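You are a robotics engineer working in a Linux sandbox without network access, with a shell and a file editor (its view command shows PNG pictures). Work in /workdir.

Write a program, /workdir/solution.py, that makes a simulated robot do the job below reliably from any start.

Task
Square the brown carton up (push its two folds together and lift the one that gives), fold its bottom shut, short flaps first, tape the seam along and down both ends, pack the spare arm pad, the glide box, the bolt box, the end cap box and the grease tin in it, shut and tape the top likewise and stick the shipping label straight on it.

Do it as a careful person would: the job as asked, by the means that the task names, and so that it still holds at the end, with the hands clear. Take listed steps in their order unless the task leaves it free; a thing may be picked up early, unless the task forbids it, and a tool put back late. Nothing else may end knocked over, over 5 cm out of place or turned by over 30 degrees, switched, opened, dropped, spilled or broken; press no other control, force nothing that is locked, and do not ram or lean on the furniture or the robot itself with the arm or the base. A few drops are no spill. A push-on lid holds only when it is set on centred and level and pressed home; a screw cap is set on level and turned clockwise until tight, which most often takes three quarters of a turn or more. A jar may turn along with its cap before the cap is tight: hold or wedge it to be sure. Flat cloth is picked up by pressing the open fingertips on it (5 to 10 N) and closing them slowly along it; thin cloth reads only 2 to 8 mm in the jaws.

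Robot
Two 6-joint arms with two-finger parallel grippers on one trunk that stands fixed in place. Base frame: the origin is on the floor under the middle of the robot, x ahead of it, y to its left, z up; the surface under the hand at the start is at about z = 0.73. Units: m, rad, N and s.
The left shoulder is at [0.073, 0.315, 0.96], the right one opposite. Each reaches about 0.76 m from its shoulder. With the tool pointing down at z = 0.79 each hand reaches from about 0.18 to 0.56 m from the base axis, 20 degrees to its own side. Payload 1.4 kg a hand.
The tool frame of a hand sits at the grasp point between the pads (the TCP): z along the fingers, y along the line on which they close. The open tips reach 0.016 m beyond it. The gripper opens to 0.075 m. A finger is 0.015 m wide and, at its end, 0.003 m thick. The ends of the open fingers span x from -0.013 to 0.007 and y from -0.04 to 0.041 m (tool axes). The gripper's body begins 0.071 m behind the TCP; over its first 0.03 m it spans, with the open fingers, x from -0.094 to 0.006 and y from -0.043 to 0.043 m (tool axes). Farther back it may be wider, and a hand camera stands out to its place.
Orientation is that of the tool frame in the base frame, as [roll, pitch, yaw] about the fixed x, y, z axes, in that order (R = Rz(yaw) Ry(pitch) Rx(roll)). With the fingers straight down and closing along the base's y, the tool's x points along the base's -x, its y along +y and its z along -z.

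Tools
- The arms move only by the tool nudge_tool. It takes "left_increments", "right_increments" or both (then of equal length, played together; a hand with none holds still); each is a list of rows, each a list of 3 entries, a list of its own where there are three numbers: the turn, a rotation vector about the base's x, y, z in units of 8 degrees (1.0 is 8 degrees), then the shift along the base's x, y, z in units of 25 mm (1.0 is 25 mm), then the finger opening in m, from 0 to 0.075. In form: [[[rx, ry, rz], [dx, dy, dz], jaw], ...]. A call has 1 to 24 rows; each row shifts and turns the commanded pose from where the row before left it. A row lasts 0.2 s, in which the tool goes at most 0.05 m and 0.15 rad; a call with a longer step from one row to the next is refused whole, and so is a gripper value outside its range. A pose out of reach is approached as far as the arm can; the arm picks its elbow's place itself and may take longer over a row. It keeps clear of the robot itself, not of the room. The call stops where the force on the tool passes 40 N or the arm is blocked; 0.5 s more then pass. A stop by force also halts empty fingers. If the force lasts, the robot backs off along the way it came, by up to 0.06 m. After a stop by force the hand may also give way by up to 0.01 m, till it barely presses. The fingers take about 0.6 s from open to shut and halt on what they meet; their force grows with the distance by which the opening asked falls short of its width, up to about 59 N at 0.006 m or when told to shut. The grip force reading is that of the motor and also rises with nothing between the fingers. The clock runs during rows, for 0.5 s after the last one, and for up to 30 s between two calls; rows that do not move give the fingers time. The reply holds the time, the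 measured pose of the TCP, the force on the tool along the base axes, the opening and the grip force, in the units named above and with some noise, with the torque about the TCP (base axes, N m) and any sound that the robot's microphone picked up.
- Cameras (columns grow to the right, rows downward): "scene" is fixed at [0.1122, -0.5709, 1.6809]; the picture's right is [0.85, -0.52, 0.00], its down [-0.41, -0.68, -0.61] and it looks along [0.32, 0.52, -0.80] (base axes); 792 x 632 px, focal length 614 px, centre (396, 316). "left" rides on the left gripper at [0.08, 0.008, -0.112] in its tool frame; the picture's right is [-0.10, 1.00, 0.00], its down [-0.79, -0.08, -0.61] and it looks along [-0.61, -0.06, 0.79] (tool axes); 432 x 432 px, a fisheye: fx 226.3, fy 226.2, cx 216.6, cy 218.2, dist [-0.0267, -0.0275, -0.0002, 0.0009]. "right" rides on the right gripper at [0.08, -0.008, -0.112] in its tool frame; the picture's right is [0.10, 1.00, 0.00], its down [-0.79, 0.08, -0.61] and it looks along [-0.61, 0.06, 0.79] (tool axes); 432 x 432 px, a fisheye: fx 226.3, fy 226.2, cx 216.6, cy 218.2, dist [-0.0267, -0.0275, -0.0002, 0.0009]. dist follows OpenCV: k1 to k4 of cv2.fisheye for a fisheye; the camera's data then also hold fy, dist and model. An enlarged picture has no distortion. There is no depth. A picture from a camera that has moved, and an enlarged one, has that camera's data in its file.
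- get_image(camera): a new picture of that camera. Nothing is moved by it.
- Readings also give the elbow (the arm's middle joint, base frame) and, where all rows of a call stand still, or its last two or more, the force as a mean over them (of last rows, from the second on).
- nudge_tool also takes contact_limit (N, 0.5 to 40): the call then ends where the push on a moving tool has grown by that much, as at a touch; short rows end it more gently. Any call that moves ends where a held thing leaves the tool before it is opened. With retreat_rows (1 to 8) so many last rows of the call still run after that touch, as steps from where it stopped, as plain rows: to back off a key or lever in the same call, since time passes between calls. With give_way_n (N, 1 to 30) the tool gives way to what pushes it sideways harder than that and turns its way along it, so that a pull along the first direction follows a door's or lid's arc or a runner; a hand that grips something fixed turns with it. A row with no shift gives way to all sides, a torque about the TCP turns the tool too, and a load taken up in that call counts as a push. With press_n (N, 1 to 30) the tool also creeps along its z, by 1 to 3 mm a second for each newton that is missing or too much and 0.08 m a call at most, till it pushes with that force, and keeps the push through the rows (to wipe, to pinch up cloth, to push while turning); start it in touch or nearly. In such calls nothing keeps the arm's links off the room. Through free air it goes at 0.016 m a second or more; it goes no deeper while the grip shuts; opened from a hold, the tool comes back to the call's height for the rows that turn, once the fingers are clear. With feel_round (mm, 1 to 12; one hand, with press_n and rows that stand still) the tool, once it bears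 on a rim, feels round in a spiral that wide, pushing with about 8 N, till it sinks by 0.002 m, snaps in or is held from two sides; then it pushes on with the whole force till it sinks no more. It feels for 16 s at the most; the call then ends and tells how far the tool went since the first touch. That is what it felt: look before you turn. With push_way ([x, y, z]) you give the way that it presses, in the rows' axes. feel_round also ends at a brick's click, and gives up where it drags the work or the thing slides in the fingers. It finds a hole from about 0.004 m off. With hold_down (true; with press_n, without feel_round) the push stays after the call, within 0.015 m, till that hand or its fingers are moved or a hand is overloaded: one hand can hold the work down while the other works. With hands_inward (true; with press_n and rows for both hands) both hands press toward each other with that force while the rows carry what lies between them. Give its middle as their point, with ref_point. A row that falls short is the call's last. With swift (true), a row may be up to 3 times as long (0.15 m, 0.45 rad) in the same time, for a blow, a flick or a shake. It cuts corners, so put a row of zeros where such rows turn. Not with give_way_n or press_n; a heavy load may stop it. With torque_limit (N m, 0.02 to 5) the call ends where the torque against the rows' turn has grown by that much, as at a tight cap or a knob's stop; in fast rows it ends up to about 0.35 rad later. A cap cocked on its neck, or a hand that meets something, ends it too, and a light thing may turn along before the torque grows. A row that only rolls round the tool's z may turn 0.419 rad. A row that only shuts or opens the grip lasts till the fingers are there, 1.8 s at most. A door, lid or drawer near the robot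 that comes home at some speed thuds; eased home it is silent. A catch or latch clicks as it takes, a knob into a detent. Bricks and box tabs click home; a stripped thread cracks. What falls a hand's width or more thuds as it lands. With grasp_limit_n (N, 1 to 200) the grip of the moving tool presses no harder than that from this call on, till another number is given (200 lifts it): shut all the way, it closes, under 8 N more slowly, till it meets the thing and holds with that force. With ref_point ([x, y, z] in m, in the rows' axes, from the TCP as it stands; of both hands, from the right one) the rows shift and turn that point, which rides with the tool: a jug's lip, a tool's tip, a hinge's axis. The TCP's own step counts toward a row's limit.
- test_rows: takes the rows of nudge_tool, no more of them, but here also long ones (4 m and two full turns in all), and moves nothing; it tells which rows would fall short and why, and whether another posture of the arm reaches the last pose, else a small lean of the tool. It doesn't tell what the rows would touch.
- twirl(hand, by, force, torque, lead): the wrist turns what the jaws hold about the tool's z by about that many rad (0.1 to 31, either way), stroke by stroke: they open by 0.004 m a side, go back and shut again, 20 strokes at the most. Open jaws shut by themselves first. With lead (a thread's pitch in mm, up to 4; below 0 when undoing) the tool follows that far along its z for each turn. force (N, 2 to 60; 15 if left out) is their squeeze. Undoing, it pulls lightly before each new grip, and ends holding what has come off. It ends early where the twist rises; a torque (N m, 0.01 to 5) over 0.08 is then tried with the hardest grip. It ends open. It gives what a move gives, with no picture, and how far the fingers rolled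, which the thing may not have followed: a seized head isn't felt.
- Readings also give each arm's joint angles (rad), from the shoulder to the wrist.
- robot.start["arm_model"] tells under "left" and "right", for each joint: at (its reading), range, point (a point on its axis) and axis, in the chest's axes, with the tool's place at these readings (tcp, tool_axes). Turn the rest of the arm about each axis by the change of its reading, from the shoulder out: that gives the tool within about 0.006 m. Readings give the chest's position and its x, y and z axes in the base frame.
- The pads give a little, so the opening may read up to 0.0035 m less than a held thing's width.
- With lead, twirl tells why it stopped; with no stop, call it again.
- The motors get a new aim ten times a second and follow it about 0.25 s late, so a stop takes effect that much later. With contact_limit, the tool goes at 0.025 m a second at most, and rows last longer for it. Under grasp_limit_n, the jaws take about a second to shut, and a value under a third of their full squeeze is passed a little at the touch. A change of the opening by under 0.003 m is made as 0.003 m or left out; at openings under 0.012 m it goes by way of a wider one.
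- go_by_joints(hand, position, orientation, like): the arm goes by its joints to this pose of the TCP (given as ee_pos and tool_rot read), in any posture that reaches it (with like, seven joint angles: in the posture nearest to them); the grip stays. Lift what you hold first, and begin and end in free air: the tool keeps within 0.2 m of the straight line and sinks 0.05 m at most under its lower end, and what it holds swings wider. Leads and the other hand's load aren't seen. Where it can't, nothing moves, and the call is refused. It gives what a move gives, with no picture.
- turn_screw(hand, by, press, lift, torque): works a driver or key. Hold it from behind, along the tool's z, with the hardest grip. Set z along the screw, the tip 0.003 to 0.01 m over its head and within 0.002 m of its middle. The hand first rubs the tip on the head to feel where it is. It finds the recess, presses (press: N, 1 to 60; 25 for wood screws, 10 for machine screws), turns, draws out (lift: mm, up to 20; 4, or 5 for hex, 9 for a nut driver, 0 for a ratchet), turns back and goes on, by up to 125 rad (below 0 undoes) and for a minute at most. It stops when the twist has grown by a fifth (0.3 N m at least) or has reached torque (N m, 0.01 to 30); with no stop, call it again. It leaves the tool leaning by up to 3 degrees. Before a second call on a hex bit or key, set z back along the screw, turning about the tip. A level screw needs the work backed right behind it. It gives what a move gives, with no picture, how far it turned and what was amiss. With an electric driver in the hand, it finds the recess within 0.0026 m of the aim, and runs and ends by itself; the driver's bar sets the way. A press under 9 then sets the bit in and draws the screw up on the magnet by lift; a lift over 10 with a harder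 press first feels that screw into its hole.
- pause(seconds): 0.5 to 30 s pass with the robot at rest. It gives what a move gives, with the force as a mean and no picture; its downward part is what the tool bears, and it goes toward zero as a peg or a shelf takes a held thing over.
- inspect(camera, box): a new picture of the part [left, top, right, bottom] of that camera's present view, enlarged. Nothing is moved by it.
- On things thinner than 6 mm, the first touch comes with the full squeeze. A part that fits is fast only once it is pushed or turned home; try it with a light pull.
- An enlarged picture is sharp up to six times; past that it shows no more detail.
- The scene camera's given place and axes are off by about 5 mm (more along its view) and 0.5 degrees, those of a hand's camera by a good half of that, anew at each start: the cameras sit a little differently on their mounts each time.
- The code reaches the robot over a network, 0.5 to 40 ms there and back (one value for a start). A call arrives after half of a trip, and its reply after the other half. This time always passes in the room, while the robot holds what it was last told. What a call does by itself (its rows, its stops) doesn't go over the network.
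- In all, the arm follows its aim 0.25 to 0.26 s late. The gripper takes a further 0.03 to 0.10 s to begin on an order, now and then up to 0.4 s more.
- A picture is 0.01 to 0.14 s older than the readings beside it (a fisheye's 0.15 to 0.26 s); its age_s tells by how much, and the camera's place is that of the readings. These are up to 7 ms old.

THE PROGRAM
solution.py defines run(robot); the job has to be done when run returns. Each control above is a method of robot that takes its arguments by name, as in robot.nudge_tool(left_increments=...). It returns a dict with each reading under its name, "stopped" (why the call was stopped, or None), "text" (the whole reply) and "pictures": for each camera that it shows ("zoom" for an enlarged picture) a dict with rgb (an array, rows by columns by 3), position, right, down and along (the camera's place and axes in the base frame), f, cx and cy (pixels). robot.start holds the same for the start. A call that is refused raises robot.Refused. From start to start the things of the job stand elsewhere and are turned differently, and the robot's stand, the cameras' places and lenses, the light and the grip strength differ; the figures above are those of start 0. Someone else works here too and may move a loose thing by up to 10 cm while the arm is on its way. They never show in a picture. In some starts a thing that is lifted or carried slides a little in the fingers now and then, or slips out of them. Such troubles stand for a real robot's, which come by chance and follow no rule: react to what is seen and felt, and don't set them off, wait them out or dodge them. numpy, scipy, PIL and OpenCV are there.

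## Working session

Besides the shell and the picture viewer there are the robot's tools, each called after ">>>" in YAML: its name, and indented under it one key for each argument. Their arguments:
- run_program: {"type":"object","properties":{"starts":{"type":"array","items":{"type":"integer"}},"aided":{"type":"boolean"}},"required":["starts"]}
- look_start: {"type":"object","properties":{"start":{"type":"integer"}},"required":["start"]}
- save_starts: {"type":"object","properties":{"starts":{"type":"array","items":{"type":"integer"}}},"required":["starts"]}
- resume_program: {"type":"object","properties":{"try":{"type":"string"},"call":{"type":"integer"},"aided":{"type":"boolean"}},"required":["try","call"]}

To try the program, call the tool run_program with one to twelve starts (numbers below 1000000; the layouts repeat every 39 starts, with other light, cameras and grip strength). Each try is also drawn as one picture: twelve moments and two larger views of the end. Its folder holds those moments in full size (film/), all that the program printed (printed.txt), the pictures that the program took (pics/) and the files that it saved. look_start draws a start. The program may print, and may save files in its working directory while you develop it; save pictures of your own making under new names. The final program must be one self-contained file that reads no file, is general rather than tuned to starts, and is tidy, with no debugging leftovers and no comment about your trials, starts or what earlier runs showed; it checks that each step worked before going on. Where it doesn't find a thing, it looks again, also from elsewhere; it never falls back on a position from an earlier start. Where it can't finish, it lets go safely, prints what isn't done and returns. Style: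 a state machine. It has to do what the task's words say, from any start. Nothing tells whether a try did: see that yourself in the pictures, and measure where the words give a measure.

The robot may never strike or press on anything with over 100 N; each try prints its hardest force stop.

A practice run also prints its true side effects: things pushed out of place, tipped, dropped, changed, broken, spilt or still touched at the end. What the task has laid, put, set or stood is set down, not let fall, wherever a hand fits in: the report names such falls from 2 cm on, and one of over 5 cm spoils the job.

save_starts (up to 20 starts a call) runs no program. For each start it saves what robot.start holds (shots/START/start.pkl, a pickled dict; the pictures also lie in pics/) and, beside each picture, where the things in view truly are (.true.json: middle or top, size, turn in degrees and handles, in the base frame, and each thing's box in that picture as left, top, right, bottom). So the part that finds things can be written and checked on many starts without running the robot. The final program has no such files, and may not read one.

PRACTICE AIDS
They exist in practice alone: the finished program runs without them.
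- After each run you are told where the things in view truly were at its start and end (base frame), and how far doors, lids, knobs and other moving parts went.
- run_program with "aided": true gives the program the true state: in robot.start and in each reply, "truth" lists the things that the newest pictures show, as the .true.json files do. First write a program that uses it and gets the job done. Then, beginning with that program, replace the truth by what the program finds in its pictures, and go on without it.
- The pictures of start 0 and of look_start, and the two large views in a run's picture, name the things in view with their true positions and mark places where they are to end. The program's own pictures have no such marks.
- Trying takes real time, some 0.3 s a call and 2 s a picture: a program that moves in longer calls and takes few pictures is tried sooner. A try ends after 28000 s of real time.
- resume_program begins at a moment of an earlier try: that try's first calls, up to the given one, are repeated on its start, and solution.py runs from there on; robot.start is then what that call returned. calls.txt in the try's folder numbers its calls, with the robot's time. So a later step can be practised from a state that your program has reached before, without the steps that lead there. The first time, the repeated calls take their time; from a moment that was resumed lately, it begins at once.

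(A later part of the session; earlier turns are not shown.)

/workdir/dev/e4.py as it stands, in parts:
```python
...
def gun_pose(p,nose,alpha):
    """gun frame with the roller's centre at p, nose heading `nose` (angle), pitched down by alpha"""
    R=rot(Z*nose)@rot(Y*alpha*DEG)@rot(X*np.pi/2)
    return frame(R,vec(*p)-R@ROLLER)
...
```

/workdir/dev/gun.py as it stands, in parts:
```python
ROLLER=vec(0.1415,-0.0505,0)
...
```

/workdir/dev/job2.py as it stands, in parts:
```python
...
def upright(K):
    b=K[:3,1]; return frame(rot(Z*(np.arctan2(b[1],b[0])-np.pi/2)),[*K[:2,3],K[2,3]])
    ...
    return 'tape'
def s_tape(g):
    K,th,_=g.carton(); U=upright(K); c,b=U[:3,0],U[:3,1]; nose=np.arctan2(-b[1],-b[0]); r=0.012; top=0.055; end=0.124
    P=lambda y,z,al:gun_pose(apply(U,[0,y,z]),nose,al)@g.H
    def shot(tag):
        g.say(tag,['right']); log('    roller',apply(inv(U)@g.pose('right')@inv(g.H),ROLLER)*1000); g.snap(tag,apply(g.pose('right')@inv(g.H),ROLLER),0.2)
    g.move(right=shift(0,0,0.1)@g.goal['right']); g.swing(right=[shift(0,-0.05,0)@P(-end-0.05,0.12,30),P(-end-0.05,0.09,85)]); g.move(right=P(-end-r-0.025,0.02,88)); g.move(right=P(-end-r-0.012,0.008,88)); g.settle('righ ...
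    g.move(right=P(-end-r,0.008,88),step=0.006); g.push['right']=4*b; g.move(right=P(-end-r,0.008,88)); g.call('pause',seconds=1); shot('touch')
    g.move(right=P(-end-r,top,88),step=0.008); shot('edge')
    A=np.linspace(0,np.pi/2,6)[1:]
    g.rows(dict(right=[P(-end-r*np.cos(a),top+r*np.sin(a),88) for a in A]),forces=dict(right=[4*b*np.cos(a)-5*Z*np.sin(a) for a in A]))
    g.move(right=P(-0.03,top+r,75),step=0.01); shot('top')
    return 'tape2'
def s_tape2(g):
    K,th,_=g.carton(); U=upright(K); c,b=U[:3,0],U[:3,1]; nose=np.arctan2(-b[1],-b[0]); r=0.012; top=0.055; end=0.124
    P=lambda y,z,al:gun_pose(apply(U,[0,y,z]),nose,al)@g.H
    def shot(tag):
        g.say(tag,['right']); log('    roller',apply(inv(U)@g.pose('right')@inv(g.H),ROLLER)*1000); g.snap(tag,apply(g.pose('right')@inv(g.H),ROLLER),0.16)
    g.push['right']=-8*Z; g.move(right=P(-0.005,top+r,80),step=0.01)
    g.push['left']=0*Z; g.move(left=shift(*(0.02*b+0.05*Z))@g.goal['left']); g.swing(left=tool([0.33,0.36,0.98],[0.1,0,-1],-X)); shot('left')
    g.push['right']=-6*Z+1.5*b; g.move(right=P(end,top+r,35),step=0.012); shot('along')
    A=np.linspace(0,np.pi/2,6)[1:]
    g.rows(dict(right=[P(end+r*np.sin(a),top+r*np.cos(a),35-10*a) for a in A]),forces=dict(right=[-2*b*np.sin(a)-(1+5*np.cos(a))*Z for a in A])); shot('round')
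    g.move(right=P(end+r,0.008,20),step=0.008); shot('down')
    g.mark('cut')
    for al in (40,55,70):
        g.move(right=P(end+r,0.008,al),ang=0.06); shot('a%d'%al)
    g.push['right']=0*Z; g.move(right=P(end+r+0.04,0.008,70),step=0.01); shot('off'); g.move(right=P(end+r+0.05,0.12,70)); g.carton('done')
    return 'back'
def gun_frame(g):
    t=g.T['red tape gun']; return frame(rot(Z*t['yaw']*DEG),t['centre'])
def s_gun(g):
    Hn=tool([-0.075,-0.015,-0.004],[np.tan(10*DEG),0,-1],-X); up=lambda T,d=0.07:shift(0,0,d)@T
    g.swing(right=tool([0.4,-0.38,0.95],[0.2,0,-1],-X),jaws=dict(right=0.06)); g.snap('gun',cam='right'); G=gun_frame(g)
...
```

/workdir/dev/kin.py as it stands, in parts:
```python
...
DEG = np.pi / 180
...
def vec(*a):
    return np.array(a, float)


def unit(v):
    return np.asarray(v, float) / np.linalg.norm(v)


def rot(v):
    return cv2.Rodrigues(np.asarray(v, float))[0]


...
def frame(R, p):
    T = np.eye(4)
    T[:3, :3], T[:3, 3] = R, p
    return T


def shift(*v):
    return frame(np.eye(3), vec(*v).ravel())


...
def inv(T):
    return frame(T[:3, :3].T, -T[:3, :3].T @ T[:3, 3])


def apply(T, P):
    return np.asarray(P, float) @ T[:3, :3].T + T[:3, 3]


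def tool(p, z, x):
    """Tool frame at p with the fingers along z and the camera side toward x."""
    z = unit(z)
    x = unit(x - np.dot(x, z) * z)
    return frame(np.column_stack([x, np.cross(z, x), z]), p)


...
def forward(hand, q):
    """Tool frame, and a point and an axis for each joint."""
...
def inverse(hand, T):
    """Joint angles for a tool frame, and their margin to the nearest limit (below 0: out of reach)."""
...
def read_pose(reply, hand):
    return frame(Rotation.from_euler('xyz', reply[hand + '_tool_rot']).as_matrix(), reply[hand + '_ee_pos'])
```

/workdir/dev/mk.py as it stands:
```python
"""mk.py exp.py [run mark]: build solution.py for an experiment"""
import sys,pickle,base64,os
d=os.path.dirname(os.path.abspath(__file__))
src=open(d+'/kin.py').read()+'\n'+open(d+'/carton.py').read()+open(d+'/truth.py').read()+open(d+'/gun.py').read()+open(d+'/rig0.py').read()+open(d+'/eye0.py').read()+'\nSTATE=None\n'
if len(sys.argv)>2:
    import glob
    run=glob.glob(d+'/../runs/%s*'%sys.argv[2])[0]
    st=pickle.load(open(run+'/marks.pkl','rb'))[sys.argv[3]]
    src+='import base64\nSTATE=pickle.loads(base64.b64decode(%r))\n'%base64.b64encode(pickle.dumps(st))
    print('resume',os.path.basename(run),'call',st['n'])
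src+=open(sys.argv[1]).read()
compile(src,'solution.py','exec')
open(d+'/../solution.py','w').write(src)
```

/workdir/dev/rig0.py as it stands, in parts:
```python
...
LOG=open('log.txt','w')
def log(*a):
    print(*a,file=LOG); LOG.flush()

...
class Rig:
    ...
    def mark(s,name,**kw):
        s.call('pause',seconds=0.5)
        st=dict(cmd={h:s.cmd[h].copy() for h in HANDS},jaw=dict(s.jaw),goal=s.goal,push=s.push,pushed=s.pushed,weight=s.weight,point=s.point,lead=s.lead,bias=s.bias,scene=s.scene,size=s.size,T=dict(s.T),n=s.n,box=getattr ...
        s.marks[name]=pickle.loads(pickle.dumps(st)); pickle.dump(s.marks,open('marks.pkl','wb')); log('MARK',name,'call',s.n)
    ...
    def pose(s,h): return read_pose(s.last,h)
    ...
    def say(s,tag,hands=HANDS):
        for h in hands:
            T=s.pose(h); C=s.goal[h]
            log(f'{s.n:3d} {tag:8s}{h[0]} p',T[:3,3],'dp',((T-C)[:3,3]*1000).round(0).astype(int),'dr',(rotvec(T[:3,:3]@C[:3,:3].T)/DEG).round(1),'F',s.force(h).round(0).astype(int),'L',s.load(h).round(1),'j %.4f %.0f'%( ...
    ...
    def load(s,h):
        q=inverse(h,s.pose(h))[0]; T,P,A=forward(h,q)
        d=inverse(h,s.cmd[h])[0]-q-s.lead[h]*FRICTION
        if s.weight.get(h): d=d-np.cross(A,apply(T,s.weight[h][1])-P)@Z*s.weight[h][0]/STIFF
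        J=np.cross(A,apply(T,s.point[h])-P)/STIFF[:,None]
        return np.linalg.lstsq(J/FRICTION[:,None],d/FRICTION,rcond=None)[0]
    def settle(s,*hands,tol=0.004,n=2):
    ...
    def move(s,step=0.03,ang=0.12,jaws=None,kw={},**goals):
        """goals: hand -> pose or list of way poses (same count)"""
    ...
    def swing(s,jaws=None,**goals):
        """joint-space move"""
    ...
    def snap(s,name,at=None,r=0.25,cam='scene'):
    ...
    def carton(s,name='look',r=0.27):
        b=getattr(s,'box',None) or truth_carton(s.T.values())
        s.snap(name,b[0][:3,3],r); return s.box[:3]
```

View /workdir/view/m.png

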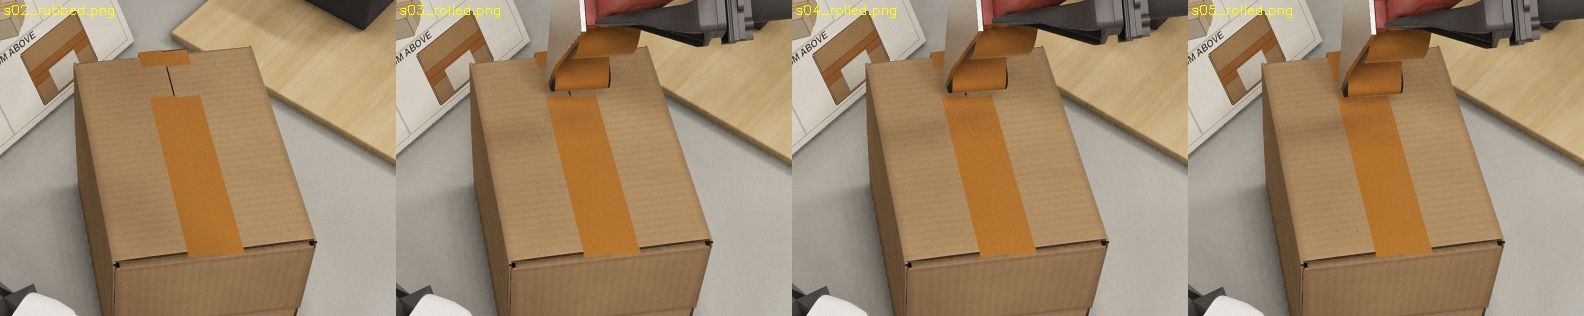

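```bash
cd /workdir
cat > dev/body.py <<'E'
def chain(a, b, r, n):
    return np.column_stack([np.linspace(a, b, n), np.full(n, r)])
HAND_BALLS = np.vstack([chain((-0.044, 0, -0.166), (-0.044, 0, -0.11), 0.035, 3), chain((0, 0, -0.1), (0.095, 0, -0.125), 0.016, 4)]
    + [chain((-0.078, y, -0.08), (-0.01, y, -0.08), 0.02, 4) for y in (-0.026, 0.026)]
    + [chain((-0.003, 0, 0.008), (-0.015, 0, -0.05), 0.012, 4), chain((-0.012, 0, -0.012), (-0.06, 0, -0.055), 0.014, 4)])
GUN_BALLS = np.vstack([chain((-0.14, -0.015, 0), (-0.03, -0.015, 0), 0.019, 6), chain((0.1415, -0.0505, -0.016), (0.1415, -0.0505, 0.016), 0.014, 3), chain((0.11, -0.025, -0.01), (0.11, -0.025, 0.01), 0.026, 2)]
    + [[[0.036 + 0.028 * np.cos(a), 0.009 + 0.028 * np.sin(a), 0, 0.03] for a in np.arange(8) * np.pi / 4]])
def placed(T, balls):
    return np.column_stack([apply(T, balls[:, :3]), balls[:, 3]])
def arm_balls(hand, T):
    _, p, _ = forward(hand, inverse(hand, T)[0])
    return np.vstack([chain(p[1], p[2], 0.05, 7), chain(p[2], p[3], 0.045, 7), chain(p[3], p[4], 0.04, 3), placed(T, HAND_BALLS)])
def gap(A, B):
    return (np.linalg.norm(A[:, None, :3] - B[None, :, :3], axis=2) - A[:, 3:] - B[:, 3]).min()
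E
cat > /tmp/s1.py <<'E'
for f in ('kin','carton','gun','body'): exec(open('/workdir/dev/%s.py'%f).read())
np.set_printoptions(precision=3,suppress=True,linewidth=170)
def tip(p,z,x): return tool(vec(*p)-0.016*unit(z),z,vec(*x))
H=tool([-0.075,-0.015,-0.004],[np.tan(12*DEG),0,-1],X)
for (cx,cy,yaw) in ((.46,-.026,41),(.46,-.026,50),(.47,-.06,45),(.45,0.02,50)):
  for zc in (.866,.785):
    U=frame(rot(Z*yaw*DEG),[cx,cy,zc]); nose=(yaw-90)*DEG
    G=[gun_pose(apply(U,[0,y,z]),nose,al) for y,z,al in ((0,.067,80),(.06,.067,60),(.12,.067,40),(.136,.045,35),(.136,-.007,35),(.136,-.007,55),(.14,-.007,72),(.18,-.007,72))]
    R=np.vstack([np.vstack([placed(g,GUN_BALLS),arm_balls('right',g@H)]) for g in G])
    res=[]
    for y in (-.04,0,.04):
      for a in (20,35,50):
        for b in (-15,0,15,30,45):
          for cam,cn in ((X,'X'),(Y,'Y')):
            T=U@tip([.06,y,.055],[-np.tan(a*DEG),-np.tan(b*DEG),-1],cam); m=inverse('left',T)[1]
            if m>.15: res.append((round(gap(arm_balls('left',T),R),3),round(m,2),y,a,b,cn))
    print(cx,cy,yaw,zc,'right margin',round(min(inverse('right',g@H)[1] for g in G),2),sorted(res)[::-1][:3],[r for r in res if r[2:]==(0,35,15,'X')])
E
python3 /tmp/s1.py
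```

```text
0.46 -0.026 41 0.866 right margin 0.64 [(np.float64(-0.026), np.float64(0.96), 0.04, 20, 45, 'Y'), (np.float64(-0.028), np.float64(0.74), 0.04, 35, 45, 'Y'), (np.float64(-0.039), np.float64(0.54), 0.04, 20, 30, 'Y')] []
0.46 -0.026 41 0.785 right margin 0.64 [(np.float64(-0.004), np.float64(0.96), 0.04, 20, 45, 'Y'), (np.float64(-0.011), np.float64(0.74), 0.04, 35, 45, 'Y'), (np.float64(-0.014), np.float64(0.98), 0, 20, 45, 'Y')] []
0.46 -0.026 50 0.866 right margin 0.75 [(np.float64(0.013), np.float64(0.82), 0.04, 35, 45, 'Y'), (np.float64(0.004), np.float64(1.07), 0.04, 20, 45, 'Y'), (np.float64(0.003), np.float64(0.58), 0.04, 50, 45, 'Y')] []
0.46 -0.026 50 0.785 right margin 0.57 [(np.float64(0.026), np.float64(0.82), 0.04, 35, 45, 'Y'), (np.float64(0.018), np.float64(1.0), 0.04, 20, 30, 'Y'), (np.float64(0.015), np.float64(0.58), 0.04, 50, 45, 'Y')] [(np.float64(-0.013), np.float64(0.15), 0, 35, 15, 'X')]
0.47 -0.06 45 0.866 right margin 0.72 [(np.float64(0.004), np.float64(0.81), 0.04, 35, 45, 'Y'), (np.float64(-0.008), np.float64(1.05), 0.04, 20, 45, 'Y'), (np.float64(-0.009), np.float64(0.57), 0.04, 50, 45, 'Y')] []
0.47 -0.06 45 0.785 right margin 0.58 [(np.float64(0.026), np.float64(0.81), 0.04, 35, 45, 'Y'), (np.float64(0.016), np.float64(0.87), 0.04, 20, 30, 'Y'), (np.float64(0.014), np.float64(1.07), 0, 20, 45, 'Y')] []
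0.45 0.02 50 0.866 right margin 0.72 [(np.float64(-0.008), np.float64(1.01), 0.04, 20, 45, 'Y'), (np.float64(-0.015), np.float64(0.77), 0.04, 35, 45, 'Y'), (np.float64(-0.017), np.float64(1.03), 0, 20, 45, 'Y')] []
0.45 0.02 50 0.785 right margin 0.69 [(np.float64(-0.003), np.float64(1.01), 0.04, 20, 45, 'Y'), (np.float64(-0.003), np.float64(0.77), 0.04, 35, 45, 'Y'), (np.float64(-0.01), np.float64(1.03), 0, 20, 45, 'Y')] []
```

```bash
cat > /tmp/s1.py <<'E'
for f in ('kin','carton','gun','body'): exec(open('/workdir/dev/%s.py'%f).read())
np.set_printoptions(precision=3,suppress=True,linewidth=170)
def tip(p,z,x): return tool(vec(*p)-0.016*unit(z),z,vec(*x))
H=tool([-0.075,-0.015,-0.004],[np.tan(12*DEG),0,-1],X)
for (cx,cy,yaw) in ((.46,-.026,41),(.46,-.026,55),(.46,-.06,50),(.46,-.06,60),(.44,-.09,50),(.44,-.09,60),(.48,-.09,55)):
  for zc in (.866,.785):
    U=frame(rot(Z*yaw*DEG),[cx,cy,zc]); nose=(yaw-90)*DEG
    G=[gun_pose(apply(U,[0,y,z]),nose,al) for y,z,al in ((0,.067,80),(.06,.067,55),(.12,.067,30),(.136,.045,25),(.136,-.007,25),(.136,-.007,45),(.14,-.007,68),(.18,-.007,68))]
    G0=[gun_pose(apply(U,[0,y,z]),nose,al) for y,z,al in ((-.16,-.007,88),(-.14,.07,88))]
    Rg=np.vstack([placed(g,GUN_BALLS) for g in G]); Ra=np.vstack([arm_balls('right',g@H) for g in G]); R=np.vstack([Rg,Ra])
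    res=[]
    for y in (0,.04,.08):
      for a in (20,35,50,60):
        for b in (15,30,45,55):
          for cam,cn in ((X,'X'),(Y,'Y'),(X+Y,'XY')):
            T=U@tip([.065,y,.055],[-np.tan(a*DEG),-np.tan(b*DEG),-1],cam); m=inverse('left',T)[1]
            if m>.15:
                L=arm_balls('left',T); res.append((float(round(gap(L,R),3)),float(round(m,2)),y,a,b,cn,[float(round(gap(L[s],Q),3)) for s in (slice(0,7),slice(7,14),slice(14,None)) for Q in (Rg,Ra)]))
    print(cx,cy,yaw,zc,'right margin',round(min(inverse('right',g@H)[1] for g in G),2),round(min(inverse('right',g@H)[1] for g in G0),2),sorted(res)[::-1][0])
E
python3 /tmp/s1.py
```

```text
0.46 -0.026 41 0.866 right margin 0.57 0.93 (-0.009, 0.88, 0.08, 20, 55, 'Y', [0.039, -0.009, -0.002, 0.008, 0.013, 0.03])
0.46 -0.026 41 0.785 right margin 0.57 0.93 (0.001, 0.88, 0.08, 20, 55, 'Y', [0.048, 0.001, 0.007, 0.025, 0.013, 0.03])
0.46 -0.026 55 0.866 right margin 0.64 0.71 (0.034, 0.62, 0.08, 50, 55, 'Y', [0.035, 0.059, 0.064, 0.081, 0.034, 0.088])
0.46 -0.026 55 0.785 right margin 0.33 0.71 (0.035, 0.44, 0.08, 60, 55, 'Y', [0.041, 0.063, 0.097, 0.114, 0.035, 0.107])
0.46 -0.06 50 0.866 right margin 0.65 0.71 (0.034, 0.61, 0.08, 50, 55, 'Y', [0.038, 0.055, 0.057, 0.076, 0.034, 0.088])
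0.46 -0.06 50 0.785 right margin 0.35 0.71 (0.035, 0.44, 0.08, 60, 55, 'Y', [0.044, 0.06, 0.091, 0.109, 0.035, 0.107])
0.46 -0.06 60 0.866 right margin 0.53 0.57 (0.035, 0.55, 0.08, 60, 55, 'Y', [0.085, 0.12, 0.109, 0.115, 0.035, 0.107])
0.46 -0.06 60 0.785 right margin 0.14 0.57 (0.035, 0.55, 0.08, 60, 55, 'Y', [0.093, 0.127, 0.12, 0.127, 0.035, 0.107])
0.44 -0.09 50 0.866 right margin 0.62 0.64 (0.035, 0.48, 0.08, 60, 55, 'Y', [0.053, 0.084, 0.079, 0.097, 0.035, 0.107])
0.44 -0.09 50 0.785 right margin 0.28 0.64 (0.035, 0.48, 0.08, 60, 55, 'Y', [0.064, 0.088, 0.103, 0.116, 0.035, 0.107])
0.44 -0.09 60 0.866 right margin 0.44 0.51 (0.035, 0.61, 0.08, 60, 55, 'Y', [0.111, 0.145, 0.125, 0.128, 0.035, 0.107])
0.44 -0.09 60 0.785 right margin 0.07 0.51 (0.035, 0.61, 0.08, 60, 55, 'Y', [0.117, 0.151, 0.131, 0.133, 0.035, 0.107])
0.48 -0.09 55 0.866 right margin 0.54 0.58 (0.035, 0.52, 0.08, 60, 55, 'Y', [0.078, 0.11, 0.091, 0.105, 0.035, 0.107])
0.48 -0.09 55 0.785 right margin 0.15 0.58 (0.035, 0.52, 0.08, 60, 55, 'Y', [0.091, 0.118, 0.111, 0.119, 0.035, 0.107])
```

```bash
cd /workdir; python3 - <<'E'
s=open('/workdir/dev/job2.py').read()
a=s.index("def s_tape(g):"); b=s.index("def gun_frame(g):")
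s=s[:a]+'''def s_tape(g):
    K,th,_=g.carton(); U=upright(K); c,b=U[:3,0],U[:3,1]; nose=np.arctan2(-b[1],-b[0]); r=0.012; top=0.055; end=0.124
    P=lambda y,z,al:gun_pose(apply(U,[0,y,z]),nose,al)@g.H
    at=lambda:apply(inv(U)@g.pose('right')@inv(g.H),ROLLER)
    def shot(tag): g.say(tag,['right']); log('    roller',at()*1000); g.snap(tag,apply(g.pose('right')@inv(g.H),ROLLER),0.16)
    def step(y,z,al,F,hold=None):
        g.push['right']=F; kw={}
        if hold is not None: g.push['left']=hold; kw=dict(left=g.goal['left'])
        n=LOG.tell(); h=g.move(right=P(y,z,al),step=0.008,**kw).get('heard'); LOG.seek(n); LOG.truncate()
        log('  ',(at()*1000).round(0),(U[:3,:3].T@g.load('right')).round(1),h or '')
    g.move(right=shift(0,0,0.1)@g.goal['right']); g.swing(right=[shift(0,-0.05,0)@P(-end-0.05,0.12,50),P(-end-0.05,0.09,85)]); g.move(right=P(-end-r-0.025,0.02,88))
    g.move(right=P(-end-r-0.01,-0.03,88)); g.settle('right')
    for f in (0,2,4,6): step(-end-r,-0.03,88,f*b,-13*Z-0.5*f*b)
    for z in np.arange(-0.024,0.056,0.006): step(-end-r,z,88,6*b+1*Z)
    shot('edge')
    step(-end-r,top+0.004,88,1*b,-13*Z); step(-end-0.006,top+r+0.002,86,0*b); step(-end+0.008,top+r+0.002,84,0*b); step(-end+0.008,top+r,84,-7*Z)
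    for y in np.arange(-0.11,-0.005,0.012): step(y,top+r,82,-7*Z+1*b)
    shot('mid')
    L=lambda z:U@tip([0.06,0.08,top+z],[-np.tan(35*DEG),-np.tan(55*DEG),-1],Y)
    g.push['left']=0*Z; g.move(left=shift(*(0.02*b+0.03*Z))@g.goal['left']); g.move(left=L(0.03),jaws=dict(left=0)); g.move(left=L(0.003),step=0.01); g.push['left']=-12*Z; g.move(left=L(0.003)); g.say('aside')
    g.mark('tape2')
    for y in np.arange(0.006,0.115,0.012): step(y,top+r,np.interp(y,[0,0.12],[78,32]),-7*Z+1*b)
    shot('end')
    step(0.114,top+r,30,0*Z); step(end+0.006,top+r+0.002,28,0*Z); step(end+r+0.002,top+0.002,26,0*Z); step(end+r+0.002,top-0.012,25,0*Z)
    for f in (3,6): step(end+r,top-0.012,25,-f*b,-12*Z+0.5*f*b)
    for z in np.arange(0.037,-0.02,-0.006): step(end+r,z,25,-6*b-1*Z)
    shot('down'); g.mark('cut')
    for al in range(35,71,5): step(end+r,-0.017,al,-5*b)
    step(end+r+0.03,-0.017,70,0*b,-12*Z); g.move(right=P(end+r+0.04,-0.017,30))
    g.push['left']=0*Z; g.move(left=L(0.04)); g.swing(left=tool([0.36,0.36,0.98],[0.1,0,-1],-X)); g.move(right=[P(end+r+0.04,0.13,40),P(0,0.15,50),shift(0,-0.2,0)@P(-0.12,0.13,50)]); g.snap('all',K[:3,3],0.15)
    return 'back'
'''+s[b:]
open('/workdir/dev/job2.py','w').write(s)
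E
python3 dev/mk.py dev/job2.py 044 tape
```

```text
resume 044_start5 call 149
```

>>> resume_program:
  try: "044_start5"
  call: 149
  aided: true

```text
start 5: the program ran to its end; ended at 376 s after 91 calls; force stops 0; side effects: tape gun is still touched; picture: runs/048_start5/film.png
truly, at the start (base frame, m): brown carton middle [0.44, 0.025, 0.732], turned -90.0 degrees; spare arm pad middle [0.52, 0.318, 0.754], turned 90.0 degrees; brown carton inside top [0.395, 0.025, 0.818], turned -90.0 degrees; glide box middle [0.73, 0.278, 0.761], turned 90.0 degrees; bolt box middle [0.635, 0.273, 0.757], turned 90.0 degrees; end cap box middle [0.73, 0.373, 0.759], turned 180.0 degrees; grease tin middle [0.625, 0.368, 0.757], turned 90.0 degrees; shipping label middle [0.535, -0.515, 0.817], turned -90.0 degrees; brown carton back bottom flap middle [0.346, -0.145, 0.742], turned to 0.0 degrees (shut 90.0, open 0.0); brown carton front bottom flap middle [0.346, 0.025, 0.732], turned to 0.0 degrees (shut 90.0, open 0.0); brown carton back wall middle [0.44, -0.145, 0.742], turned to 178.0 degrees (shut 90.0, open 0.0); brown carton left bottom flap middle [0.35, 0.06, 0.739], turned to 0.0 degrees (shut 90.0, open 0.0); brown carton left wall middle [0.44, 0.06, 0.739], turned to 2.0 degrees (shut 90.0, open 0.0); brown carton back top flap middle [0.534, -0.145, 0.742], turned to 0.0 degrees (shut 90.0, open 0.0); brown carton front top flap middle [0.534, 0.025, 0.732], turned to 0.0 degrees (shut 90.0, open 0.0); brown carton left top flap middle [0.53, 0.06, 0.739], turned to 0.0 degrees (shut 90.0, open 0.0)
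truly, at the end (base frame, m): brown carton middle [0.498, -0.093, 0.866], turned -12.0 degrees; spare arm pad middle [0.52, 0.318, 0.754], turned 90.0 degrees; brown carton inside top [0.516, -0.008, 0.911], turned -12.0 degrees; glide box middle [0.73, 0.278, 0.761], turned 90.0 degrees; bolt box middle [0.635, 0.273, 0.757], turned 90.0 degrees; end cap box middle [0.73, 0.373, 0.759], turned 180.0 degrees; grease tin middle [0.625, 0.368, 0.757], turned 90.0 degrees; shipping label middle [0.535, -0.515, 0.817], turned -90.0 degrees; red tape gun middle [0.511, -0.27, 1.13], turned -33.0 degrees; brown carton front bottom flap middle [0.505, -0.059, 0.943], turned to 53.2 degrees (shut 90.0, open 0.0); brown carton back wall middle [0.53, 0.078, 0.866], turned to 88.7 degrees (shut 90.0, open 0.0); teal work t-shirt middle [0.477, 0.622, 0.774], its own corners (two of the hem, then the upper outer ends) [[0.383, 0.614, 0.734], [0.488, 0.642, 0.732], [0.397, 0.494, 0.742], [0.408, 0.682, 0.731]], the middle of its top edge [0.588, 0.59, 0.734], 12% lying open; order board middle [0.615, 0.318, 0.736], turned 90.0 degrees; brown carton right bottom flap middle [0.591, -0.024, 0.914], turned to 88.5 degrees (shut 90.0, open 0.0); brown carton back bottom flap middle [0.523, 0.044, 0.943], turned to 53.5 degrees (shut 90.0, open 0.0); brown carton left bottom flap middle [0.437, 0.01, 0.91], turned to 93.9 degrees (shut 90.0, open 0.0)
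truly, parts that move: brown carton back bottom flap turns from 90 (shut) to 0 (open) degrees: 0 at the start, 0 to 90.4 on the way, 53.5 at the end; brown carton front bottom flap turns from 90 (shut) to 0 (open) degrees: 0 at the start, 0 to 90.5 on the way, 53.2 at the end; brown carton back wall turns from 90 (shut) to 0 (open) degrees: 178 at the start, 87.8 to 178 on the way, 88.7 at the end; brown carton left bottom flap turns from 90 (shut) to 0 (open) degrees: 0 at the start, 0 to 94.1 on the way, 93.9 at the end; brown carton left wall turns from 90 (shut) to 0 (open) degrees: 2 at the start, 2 to 92.2 on the way, 91.3 at the end; brown carton back top flap turns from 90 (shut) to 0 (open) degrees: 0 at the start, -1.6 to 2.8 on the way, -1.4 at the end; brown carton front top flap turns from 90 (shut) to 0 (open) degrees: 0 at the start, 0 to 1.6 on the way, 0.9 at the end; brown carton left top flap turns from 90 (shut) to 0 (open) degrees: 0 at the start, 0 to 0 on the way, -0 at the end
```

```bash
cd /workdir; dev/v 3 0.5 's0[2-9]*.png'
```

```text
/workdir/runs/048_start5
     s01_look K [ 0.459 -0.026  0.866] a[-0.  0. -1.] b[-0.76  0.65  0.  ] open 89 bot:90/94/89/91 top:2/0/2/-0
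   unreachable right 2 [-0.649  0.602  1.002  1.582  0.205  1.354]
   unreachable right 0 [-0.615  0.618  0.866  1.652  0.212  1.279]
   [  -0. -140.  -32.] [0.1 0.3 0.5] 
   [  -0. -138.  -32.] [-0.2  2.1  0.8] 
   [  -0. -136.  -32.] [-0.4  4.   0.9] 
   [  -0. -133.  -33.] [-0.4  5.8  0.8] 
   [   1. -133.  -26.] [-0.7  5.8  1.7] 
   [   1. -133.  -21.] [-1.   5.8  1.7] 
   [   1. -133.  -13.] [-0.7  5.7  1.5] 
   [   1. -132.   -8.] [-1.1  5.7  1.9] 
   [   1. -132.   -1.] [-0.8  5.7  1.6] 
   [   1. -132.    5.] [-0.8  5.7  1.6] 
   [   1. -132.   10.] [-0.9  5.7  1.7] 
   [   2. -132.   16.] [-1.   5.7  1.7] 
   [   2. -132.   23.] [-0.9  5.7  1.7] 
   [   2. -132.   29.] [-1.1  5.7  1.8] 
   [   2. -132.   34.] [-1.2  5.7  1.9] 
   [   2. -132.   42.] [-1.   5.7  1.6] 
   [   2. -131.   47.] [-1.   5.7  1.6] 
   [   2. -132.   56.] [-0.7  5.6  1.5] 
175 edge    r p [ 0.585 -0.127  1.139] dp [-2  3  2] dr [0.5 0.1 0. ] F [ 0 -4 -9] L [-4.7  3.1  1.5] j 0.0218 52
    roller [   1.981 -131.534   55.803]
     s02_edge K [ 0.459 -0.027  0.866] a[-0. -0. -1.] b[-0.76  0.65  0.  ] open 89 bot:90/94/89/92 top:2/0/2/-0
   [   2. -136.   57.] [-1.2  1.   0.8] 
   [   1. -131.   69.] [-0.8  0.2  1.1] 
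   [   3. -117.   74.] [-0.2  0.   0.4] 
   [   1. -116.   70.] [-0.6  0.1 -6.1] 
   [   1. -104.   69.] [-0.4  0.7 -6.9] 
   [  1. -92.  69.] [-0.1  0.7 -6.9] 
   [ -1. -78.  69.] [-0.1  0.6 -6.7] 
   [ -1. -66.  69.] [-0.   0.6 -6.7] 
   [ -1. -54.  69.] [ 0.3  0.5 -7.2] 
   [ -0. -41.  69.] [ 0.2  0.5 -7.2] 
   [ -0. -29.  69.] [-0.2  0.4 -6.8] 
   [  0. -17.  70.] [-0.7  0.5 -6. ] 
   [-2. -6. 70.] [-0.1  0.5 -6.7] 
189 mid     r p [ 0.471 -0.034  1.155] dp [-6  1  3] dr [0.7 0.4 0.6] F [7 1 6] L [-0.4  0.3 -6.7] j 0.0218 53
    roller [-1.964 -5.884 69.575]
     s03_mid K [ 0.459 -0.027  0.866] a[-0.  0. -1.] b[-0.76  0.65  0.  ] open 89 bot:90/94/90/92 top:2/0/2/-0
194 aside   l p [0.429 0.087 0.926] dp [-3  3 -6] dr [0.7 0.9 0.7] F [-1  1 13] L [ -0.2  -0.2 -11.5] j 0.0004 0
194 aside   r p [ 0.47  -0.033  1.155] dp [-7  3  3] dr [1.  0.6 0.5] F [6 2 5] L [-0.7 -0.4 -6.1] j 0.0218 52
MARK tape2 call 195
   [-1. 14. 70.] [-0.7  0.6 -6.1] 
   [ 0. 26. 70.] [-0.2  0.6 -6.4] 
   [ 0. 38. 70.] [ 0.3  0.4 -7.1] 
   [-0. 49. 69.] [-0.5  0.8 -5.9] 
   [-0. 61. 68.] [ 1.3 -0.  -8. ] 
   [-0. 73. 68.] [ 0.2  0.5 -6.5] 
   [ 1. 84. 68.] [ 0.6  0.4 -7. ] 
   [ 1. 96. 68.] [ 0.3  0.5 -6.6] 
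   [  0. 106.  67.] [-0.2  1.1 -6.1] 
   [ -3. 118.  66.] [ 0.9  0.5 -6.2] 
205 end     r p [0.252 0.152 1.086] dp [-3 -2  2] dr [0.6 0.7 0.2] F [ 0 -8  1] L [ 0.2  1.  -6.2] j 0.0218 53
    roller [ -2.856 117.577  66.301]
     s04_end K [ 0.457 -0.028  0.866] a[-0.  0. -1.] b[-0.76  0.65  0.  ] open 88 bot:54/94/90/90 top:2/0/1/-0
   [  1. 117.  74.] [ 0.3 -0.3  0.3] 
   [ -1. 130.  74.] [-0.  -0.2 -0.2] 
   [ -1. 140.  61.] [ 0.4 -0.7 -0.4] 
   [  1. 140.  50.] [ 0.1 -0.4 -0.2] 
   [ -0. 135.  52.] [-0.  -2.9 -0.2] 
   [ -4. 128.  57.] [-0.1 -5.5 -0.9] rip
   [ -4. 129.  48.] [-0.  -5.5 -1.8] 
   [ -4. 129.  43.] [ 0.  -5.5 -1.9] 
   [ -4. 129.  37.] [ 0.1 -5.6 -1.8] rip
   [ -4. 129.  32.] [ 0.2 -5.6 -2. ] 
   [ -4. 129.  25.] [ 0.1 -5.7 -1.9] 
   [ -5. 129.  20.] [ 0.2 -5.7 -2. ] 
   [ -6. 129.  13.] [ 0.4 -5.9 -1.9] rip
   [ -6. 128.   6.] [ 0.6 -5.9 -1.9] 
   [ -6. 129.  -0.] [ 0.5 -5.8 -1.8] 
   [ -6. 129.  -6.] [ 0.4 -6.  -2. ] 
222 down    r p [0.222 0.176 0.98 ] dp [ 1 -6  7] dr [-0.4 -1.2 -1. ] F [-4  3  1] L [ 4.8 -3.5 -2. ] j 0.0218 52
    roller [ -6.024 128.61   -5.819]
     s05_down K [ 0.462 -0.032  0.866] a[-0.  0. -1.] b[-0.76  0.64  0.  ] open 92 bot:53/94/90/90 top:2/0/0/-0
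MARK cut call 224
   [ -5. 128. -11.] [ 0.3 -5.  -1.2] 
   [ -4. 127. -10.] [ 0.9 -5.1 -1.5] 
   [ -3. 127. -10.] [ 1.  -5.2 -1.9] 
   [ -6. 121.  -9.] [ 2.  -5.2 -3. ] snap
   [ -4. 119.  -6.] [ 2.9 -5.5 -4.5] 
   [ -2. 117.  -3.] [ 2.9 -5.  -4.6] 
   [  6. 130.  -2.] [ 4.2 -6.  -6.2] 
   [ 10. 125.   3.] [ 4.6 -5.4 -7.3] 
   [  2. 168.  -9.] [ 0.6 -0.3 -0.9] 
     s06_all K [ 0.514 -0.007  0.866] a[ 0.  0. -1.] b[-0.98  0.2  -0.  ] open 91 bot:53/94/54/88 top:2/0/0/-0
MARK back call 240
```

View /workdir/view/m.png

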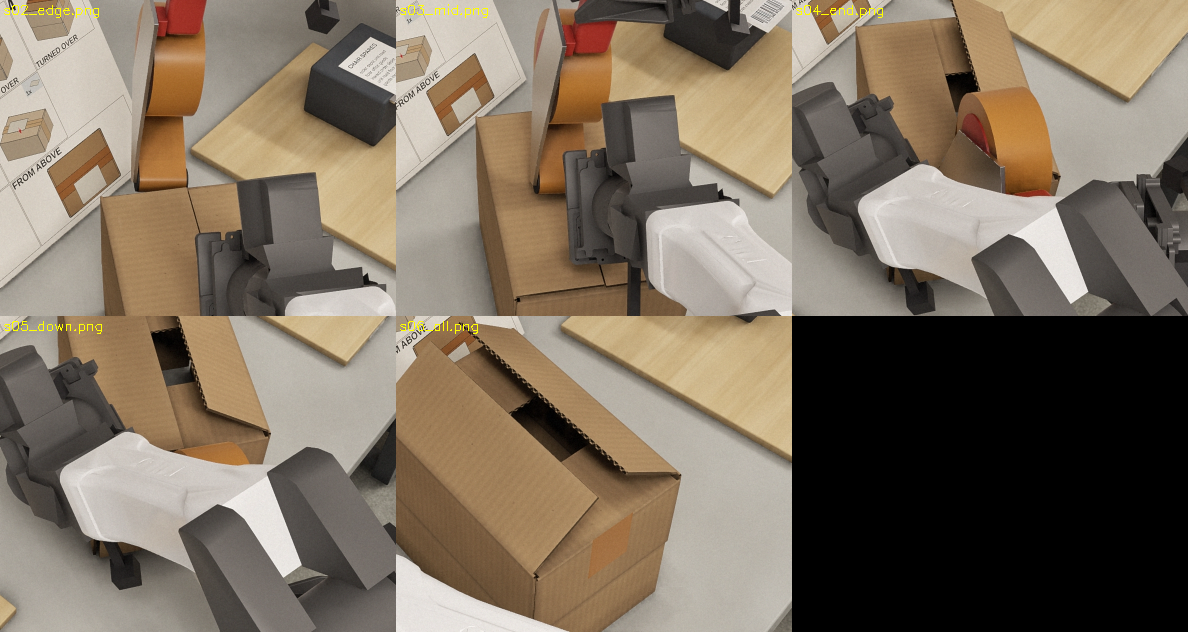

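```bash
cd /workdir; cat > /tmp/g1.py <<'E'
import sys,glob,pickle
for f in ('kin','carton','gun'): exec(open('/workdir/dev/%s.py'%f).read())
np.set_printoptions(precision=1,suppress=True,linewidth=170)
H=tool([-0.075,-0.015,-0.004],[np.tan(12*DEG),0,-1],X)
for run in sys.argv[1:]:
  for f in sorted(glob.glob('/workdir/runs/%s*/s*.pkl'%run)):
    d=pickle.load(open(f,'rb')); t=[t for t in d['truth'] if t['name']=='red tape gun']
    if t and d['last']['right_finger_force']>40:
        G=read_pose(d['last'],'right')@inv(H); t=t[0]
        print(run,f[-16:-4].split('/')[-1],'centre',apply(inv(G),t['centre'])*1000,'handle',apply(inv(G),t['handles'][0])*1000 if 'handles' in t else '', 'up',G[2,:3].round(1), 't',round(d['last']['clock']))
E
python3 /tmp/g1.py 044 045 047 048
```

```text
044 s05_regrip centre [0.1 2.  1. ] handle [-93.3 -13.4   1.3] up [ 0. -0.  1.] t 235
044 s06_look centre [-2.6  1.2 -2.3] handle [-95.9 -14.6  -0.4] up [0. 0. 1.] t 239
044 s07_above centre [-2.4  1.5 -1.7] handle [-96.6 -14.8  -0.9] up [0. 0. 1.] t 242
044 s08_held centre [-1.9  1.5 -1.4] handle [-96.6 -13.9  -0.5] up [0. 0. 1.] t 246
044 s09_look centre [-1.9  1.6 -1.5] handle [-96.5 -13.8  -0.7] up [0. 0. 1.] t 247
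044 s10_near centre [ 2.5 -1.1  3.3] handle [-92.  -15.    3.4] up [-1.  0. -0.] t 262
044 s11_touch centre [3.1 2.7 3.8] handle [-90.4 -12.6   2.8] up [-1.  0.  0.] t 267
044 s12_edge centre [3.  2.4 3.9] handle [-91.6 -13.6   3.3] up [-1.  0.  0.] t 269
044 s13_top centre [ 1.9 -1.6  1.4] handle [-92.1 -18.1   6.3] up [-1.   0.3  0. ] t 275
045 s01_look centre [ 1.  -0.6  4.9] handle [-92.9 -17.4   5.3] up [-1.   0.3  0. ] t 276
045 s02_left centre [0.3 0.2 4.3] handle [-93.3 -16.1   5.1] up [-1.   0.2  0. ] t 282
045 s03_along centre [ 0.4 -3.4  9.2] handle [-92.9 -21.7   9.8] up [-0.7  0.8  0. ] t 288
045 s04_round centre [-1.1 -4.9  9.7] handle [-93.9 -22.6  10.2] up [-0.3  0.9  0. ] t 290
045 s05_down centre [-1.6 -4.7 10.8] handle [-95.  -22.9  11.1] up [-0.3  0.9 -0. ] t 293
045 s06_a40 centre [-1.1 -4.8 10.2] handle [-93.9 -23.   10.8] up [-0.6  0.8  0. ] t 296
045 s07_a55 centre [ 0.4 -4.9  8.9] handle [-93.5 -22.    9. ] up [-0.8  0.6  0. ] t 298
045 s08_a70 centre [ 1.8 -3.9  7.2] handle [-91.4 -21.3   8.3] up [-0.9  0.4  0. ] t 300
045 s09_off centre [ 1.9 -1.4  7.1] handle [-90.7 -18.8   8.4] up [-0.9  0.3  0. ] t 302
045 s10_done centre [ 1.4 -2.8  7.6] handle [-91.8 -20.8   8.4] up [-0.9  0.3 -0. ] t 303
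047 s01_look centre [ 1.5 -2.8  7.7] handle [-91.7 -20.7   8.5] up [-0.9  0.3 -0. ] t 304
047 s02_rubbed centre [ 1.1 -6.   5.1] handle [-92.5 -19.4   5.1] up [-0.5  0.9 -0. ] t 324
047 s03_rolled centre [ 0.5 -6.2  6.5] handle [-93.3 -22.5   6.9] up [-0.8  0.6 -0. ] t 335
047 s04_rolled centre [ 0.8 -5.9  6.3] handle [-92.6 -21.5   6.6] up [-0.8  0.6 -0. ] t 344
047 s05_rolled centre [ 1.2 -5.7  6.4] handle [-92.8 -21.3   6. ] up [-0.8  0.6 -0. ] t 354
048 s01_look centre [ -1.4   2.7 -13.1] handle [-94.1 -14.1   2.2] up [ 0. -0.  1.] t 247
048 s02_edge centre [ 7.   4.6 -4.2] handle [-85.6 -12.    5.1] up [-1.  0. -0.] t 283
048 s03_mid centre [ 5.6  0.4 -3.4] handle [-88.3 -16.3   5.8] up [-1.   0.1 -0. ] t 300
048 s04_end centre [ 4.8 -0.7  3.1] handle [-88.4 -20.   11.5] up [-0.6  0.8 -0. ] t 326
048 s05_down centre [ 1.2 -5.7  2.6] handle [-91.6 -21.4  12.4] up [-0.4  0.9 -0. ] t 346
048 s06_all centre [ 6.6 -4.9 -1.8] handle [-87.7 -18.8   5.1] up [-0.8  0.6 -0. ] t 374
```

```bash
cd /workdir
sed "s/^STOP=.*/STOP='shut'/" dev/job2.py > dev/e14.py; python3 dev/mk.py dev/e14.py 038 long
```

```text
resume 038_start5 call 95
```

>>> resume_program:
  try: "038_start5"
  call: 95
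  aided: true

```text
start 5: the program ran to its end; ended at 169 s after 13 calls; force stops 0; side effects: spares carton left bottom is still touched; spares carton front bottom is still touched; picture: runs/049_start5/film.png
truly, at the start (base frame, m): brown carton middle [0.44, 0.025, 0.732], turned -90.0 degrees; spare arm pad middle [0.52, 0.318, 0.754], turned 90.0 degrees; brown carton inside top [0.395, 0.025, 0.818], turned -90.0 degrees; glide box middle [0.73, 0.278, 0.761], turned 90.0 degrees; bolt box middle [0.635, 0.273, 0.757], turned 90.0 degrees; end cap box middle [0.73, 0.373, 0.759], turned 180.0 degrees; grease tin middle [0.625, 0.368, 0.757], turned 90.0 degrees; shipping label middle [0.535, -0.515, 0.817], turned -90.0 degrees; brown carton back bottom flap middle [0.346, -0.145, 0.742], turned to 0.0 degrees (shut 90.0, open 0.0); brown carton front bottom flap middle [0.346, 0.025, 0.732], turned to 0.0 degrees (shut 90.0, open 0.0); brown carton back wall middle [0.44, -0.145, 0.742], turned to 178.0 degrees (shut 90.0, open 0.0); brown carton left bottom flap middle [0.35, 0.06, 0.739], turned to 0.0 degrees (shut 90.0, open 0.0); brown carton left wall middle [0.44, 0.06, 0.739], turned to 2.0 degrees (shut 90.0, open 0.0); brown carton back top flap middle [0.534, -0.145, 0.742], turned to 0.0 degrees (shut 90.0, open 0.0); brown carton front top flap middle [0.534, 0.025, 0.732], turned to 0.0 degrees (shut 90.0, open 0.0); brown carton left top flap middle [0.53, 0.06, 0.739], turned to 0.0 degrees (shut 90.0, open 0.0)
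truly, at the end (base frame, m): brown carton middle [0.47, -0.032, 0.866], turned -22.0 degrees; spare arm pad middle [0.52, 0.318, 0.754], turned 90.0 degrees; brown carton inside top [0.504, 0.048, 0.911], turned -22.0 degrees; glide box middle [0.73, 0.278, 0.761], turned 90.0 degrees; bolt box middle [0.635, 0.273, 0.757], turned 90.0 degrees; end cap box middle [0.73, 0.373, 0.759], turned 180.0 degrees; grease tin middle [0.625, 0.368, 0.757], turned 90.0 degrees; brown carton left bottom flap middle [0.431, 0.077, 0.903], turned to 103.5 degrees (shut 90.0, open 0.0); brown carton left wall middle [0.392, 0.094, 0.866], turned to 88.9 degrees (shut 90.0, open 0.0); brown carton front bottom flap middle [0.474, -0.024, 0.959], turned to 11.8 degrees (shut 90.0, open 0.0); brown carton back bottom flap middle [0.53, 0.103, 0.951], turned to 37.5 degrees (shut 90.0, open 0.0); brown carton left top flap middle [0.392, 0.094, 0.776], turned to 0.0 degrees (shut 90.0, open 0.0); brown carton back wall middle [0.54, 0.127, 0.866], turned to 91.1 degrees (shut 90.0, open 0.0); brown carton right bottom flap middle [0.578, 0.018, 0.915], turned to 87.5 degrees (shut 90.0, open 0.0); brown carton front top flap middle [0.47, -0.034, 0.773], turned to -1.8 degrees (shut 90.0, open 0.0); brown carton back top flap middle [0.538, 0.124, 0.773], turned to 4.1 degrees (shut 90.0, open 0.0)
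truly, parts that move: brown carton back bottom flap turns from 90 (shut) to 0 (open) degrees: 0 at the start, -2.5 to 37.5 on the way, 37.5 at the end; brown carton front bottom flap turns from 90 (shut) to 0 (open) degrees: 0 at the start, -8.7 to 20.2 on the way, 11.8 at the end; brown carton back wall turns from 90 (shut) to 0 (open) degrees: 178 at the start, 89.7 to 178 on the way, 91.1 at the end; brown carton left bottom flap turns from 90 (shut) to 0 (open) degrees: 0 at the start, -1.5 to 138.2 on the way, 103.5 at the end; brown carton left wall turns from 90 (shut) to 0 (open) degrees: 2 at the start, 2 to 90.3 on the way, 88.9 at the end; brown carton back top flap turns from 90 (shut) to 0 (open) degrees: 0 at the start, 0 to 4.1 on the way, 4.1 at the end; brown carton front top flap turns from 90 (shut) to 0 (open) degrees: 0 at the start, -2 to 0.9 on the way, -1.8 at the end; brown carton left top flap turns from 90 (shut) to 0 (open) degrees: 0 at the start, 0 to 0 on the way, 0 at the end
```

```bash
cd /workdir; dev/v 3 0.5 's0[2-9]*.png' | grep -v ' l p\| r p'; grep ' s[0-9]' runs/038*/log.txt runs/037*/log.txt | cut -c1-190 | sed 's/K .*open//' | tail -22
```

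```text
/workdir/runs/049_start5
     s01_look K [ 0.461 -0.029  0.866] a[ 0. -0. -1.] b[-0.72  0.69 -0.  ] open 88 bot:-1/84/-1/83 top:0/0/0/-0
   unreachable right 0 [ 0.297  0.987  0.42   1.558  0.548 -0.346]
     s02_before K [ 0.461 -0.029  0.866] a[-0. -0. -1.] b[-0.72  0.69  0.  ] open 88 bot:-1/84/-1/81 top:1/0/0/-0
     s03_one K [ 0.464 -0.03   0.866] a[-0. -0. -1.] b[-0.74  0.67 -0.  ] open 90 bot:11/84/21/82 top:1/0/0/-0
     s04_two K [ 0.48  -0.017  0.866] a[-0. -0. -1.] b[-0.79  0.61 -0.  ] open 90 bot:16/84/21/82 top:-2/0/0/-0
     s05_three K [ 0.48  -0.009  0.866] a[-0. -0. -1.] b[-0.82  0.57  0.  ] open 90 bot:20/85/28/84 top:-2/0/0/-0
     s06_four K [0.505 0.047 0.866] a[-0. -0. -1.] b[-0.92  0.38  0.  ] open 89 bot:12/103/38/88 top:-2/0/0/-0
MARK shut call 108
runs/038_start5/log.txt:     s18_f90  90 bot:21/85/27/84 top:-12/0/1/-0
runs/038_start5/log.txt:     s19_held  90 bot:6/92/37/86 top:1/0/1/-0
runs/038_start5/log.txt:     s20_gun  90 bot:6/92/37/86 top:1/0/3/-0
runs/038_start5/log.txt:     s21_turned  90 bot:5/93/37/86 top:1/0/3/-0
runs/038_start5/log.txt:     s22_regrip  90 bot:5/94/37/86 top:1/0/3/-0
runs/038_start5/log.txt:     s23_lifted  90 bot:5/94/37/86 top:1/0/3/-0
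runs/037_start5/log.txt:     s01_look  87 bot:-2/62/-2/63 top:0/0/0/-0
runs/037_start5/log.txt:     s02_w0  88 bot:-2/125/-2/131 top:0/0/0/-0
runs/037_start5/log.txt:     s03_rest  88 bot:-1/68/-2/70 top:0/0/0/-0
runs/037_start5/log.txt:     s04_w0  88 bot:-1/125/-2/130 top:0/0/0/-0
runs/037_start5/log.txt:     s05_rest  88 bot:-1/70/-2/73 top:0/0/0/-0
runs/037_start5/log.txt:     s06_w0  88 bot:-1/126/-2/129 top:0/0/0/-0
runs/037_start5/log.txt:     s07_rest  88 bot:-1/72/-1/74 top:0/0/0/-0
runs/037_start5/log.txt:     s08_w10  88 bot:-1/126/-1/129 top:0/0/0/-0
runs/037_start5/log.txt:     s09_rest  88 bot:-1/76/-1/77 top:0/0/0/-0
runs/037_start5/log.txt:     s10_w30  88 bot:-1/125/-1/128 top:0/0/0/-0
runs/037_start5/log.txt:     s11_rest  88 bot:-1/76/-1/77 top:0/0/0/-0
runs/037_start5/log.txt:     s12_w30  88 bot:-1/127/-1/127 top:0/0/0/-0
runs/037_start5/log.txt:     s13_rest  88 bot:-1/77/-1/77 top:0/0/0/-0
runs/037_start5/log.txt:     s14_w60  88 bot:-1/127/-1/127 top:0/0/0/-0
runs/037_start5/log.txt:     s15_rest  88 bot:-2/77/-1/77 top:0/0/0/-0
runs/037_start5/log.txt:     s16_rest20  88 bot:-2/77/-1/77 top:0/0/0/-0
```

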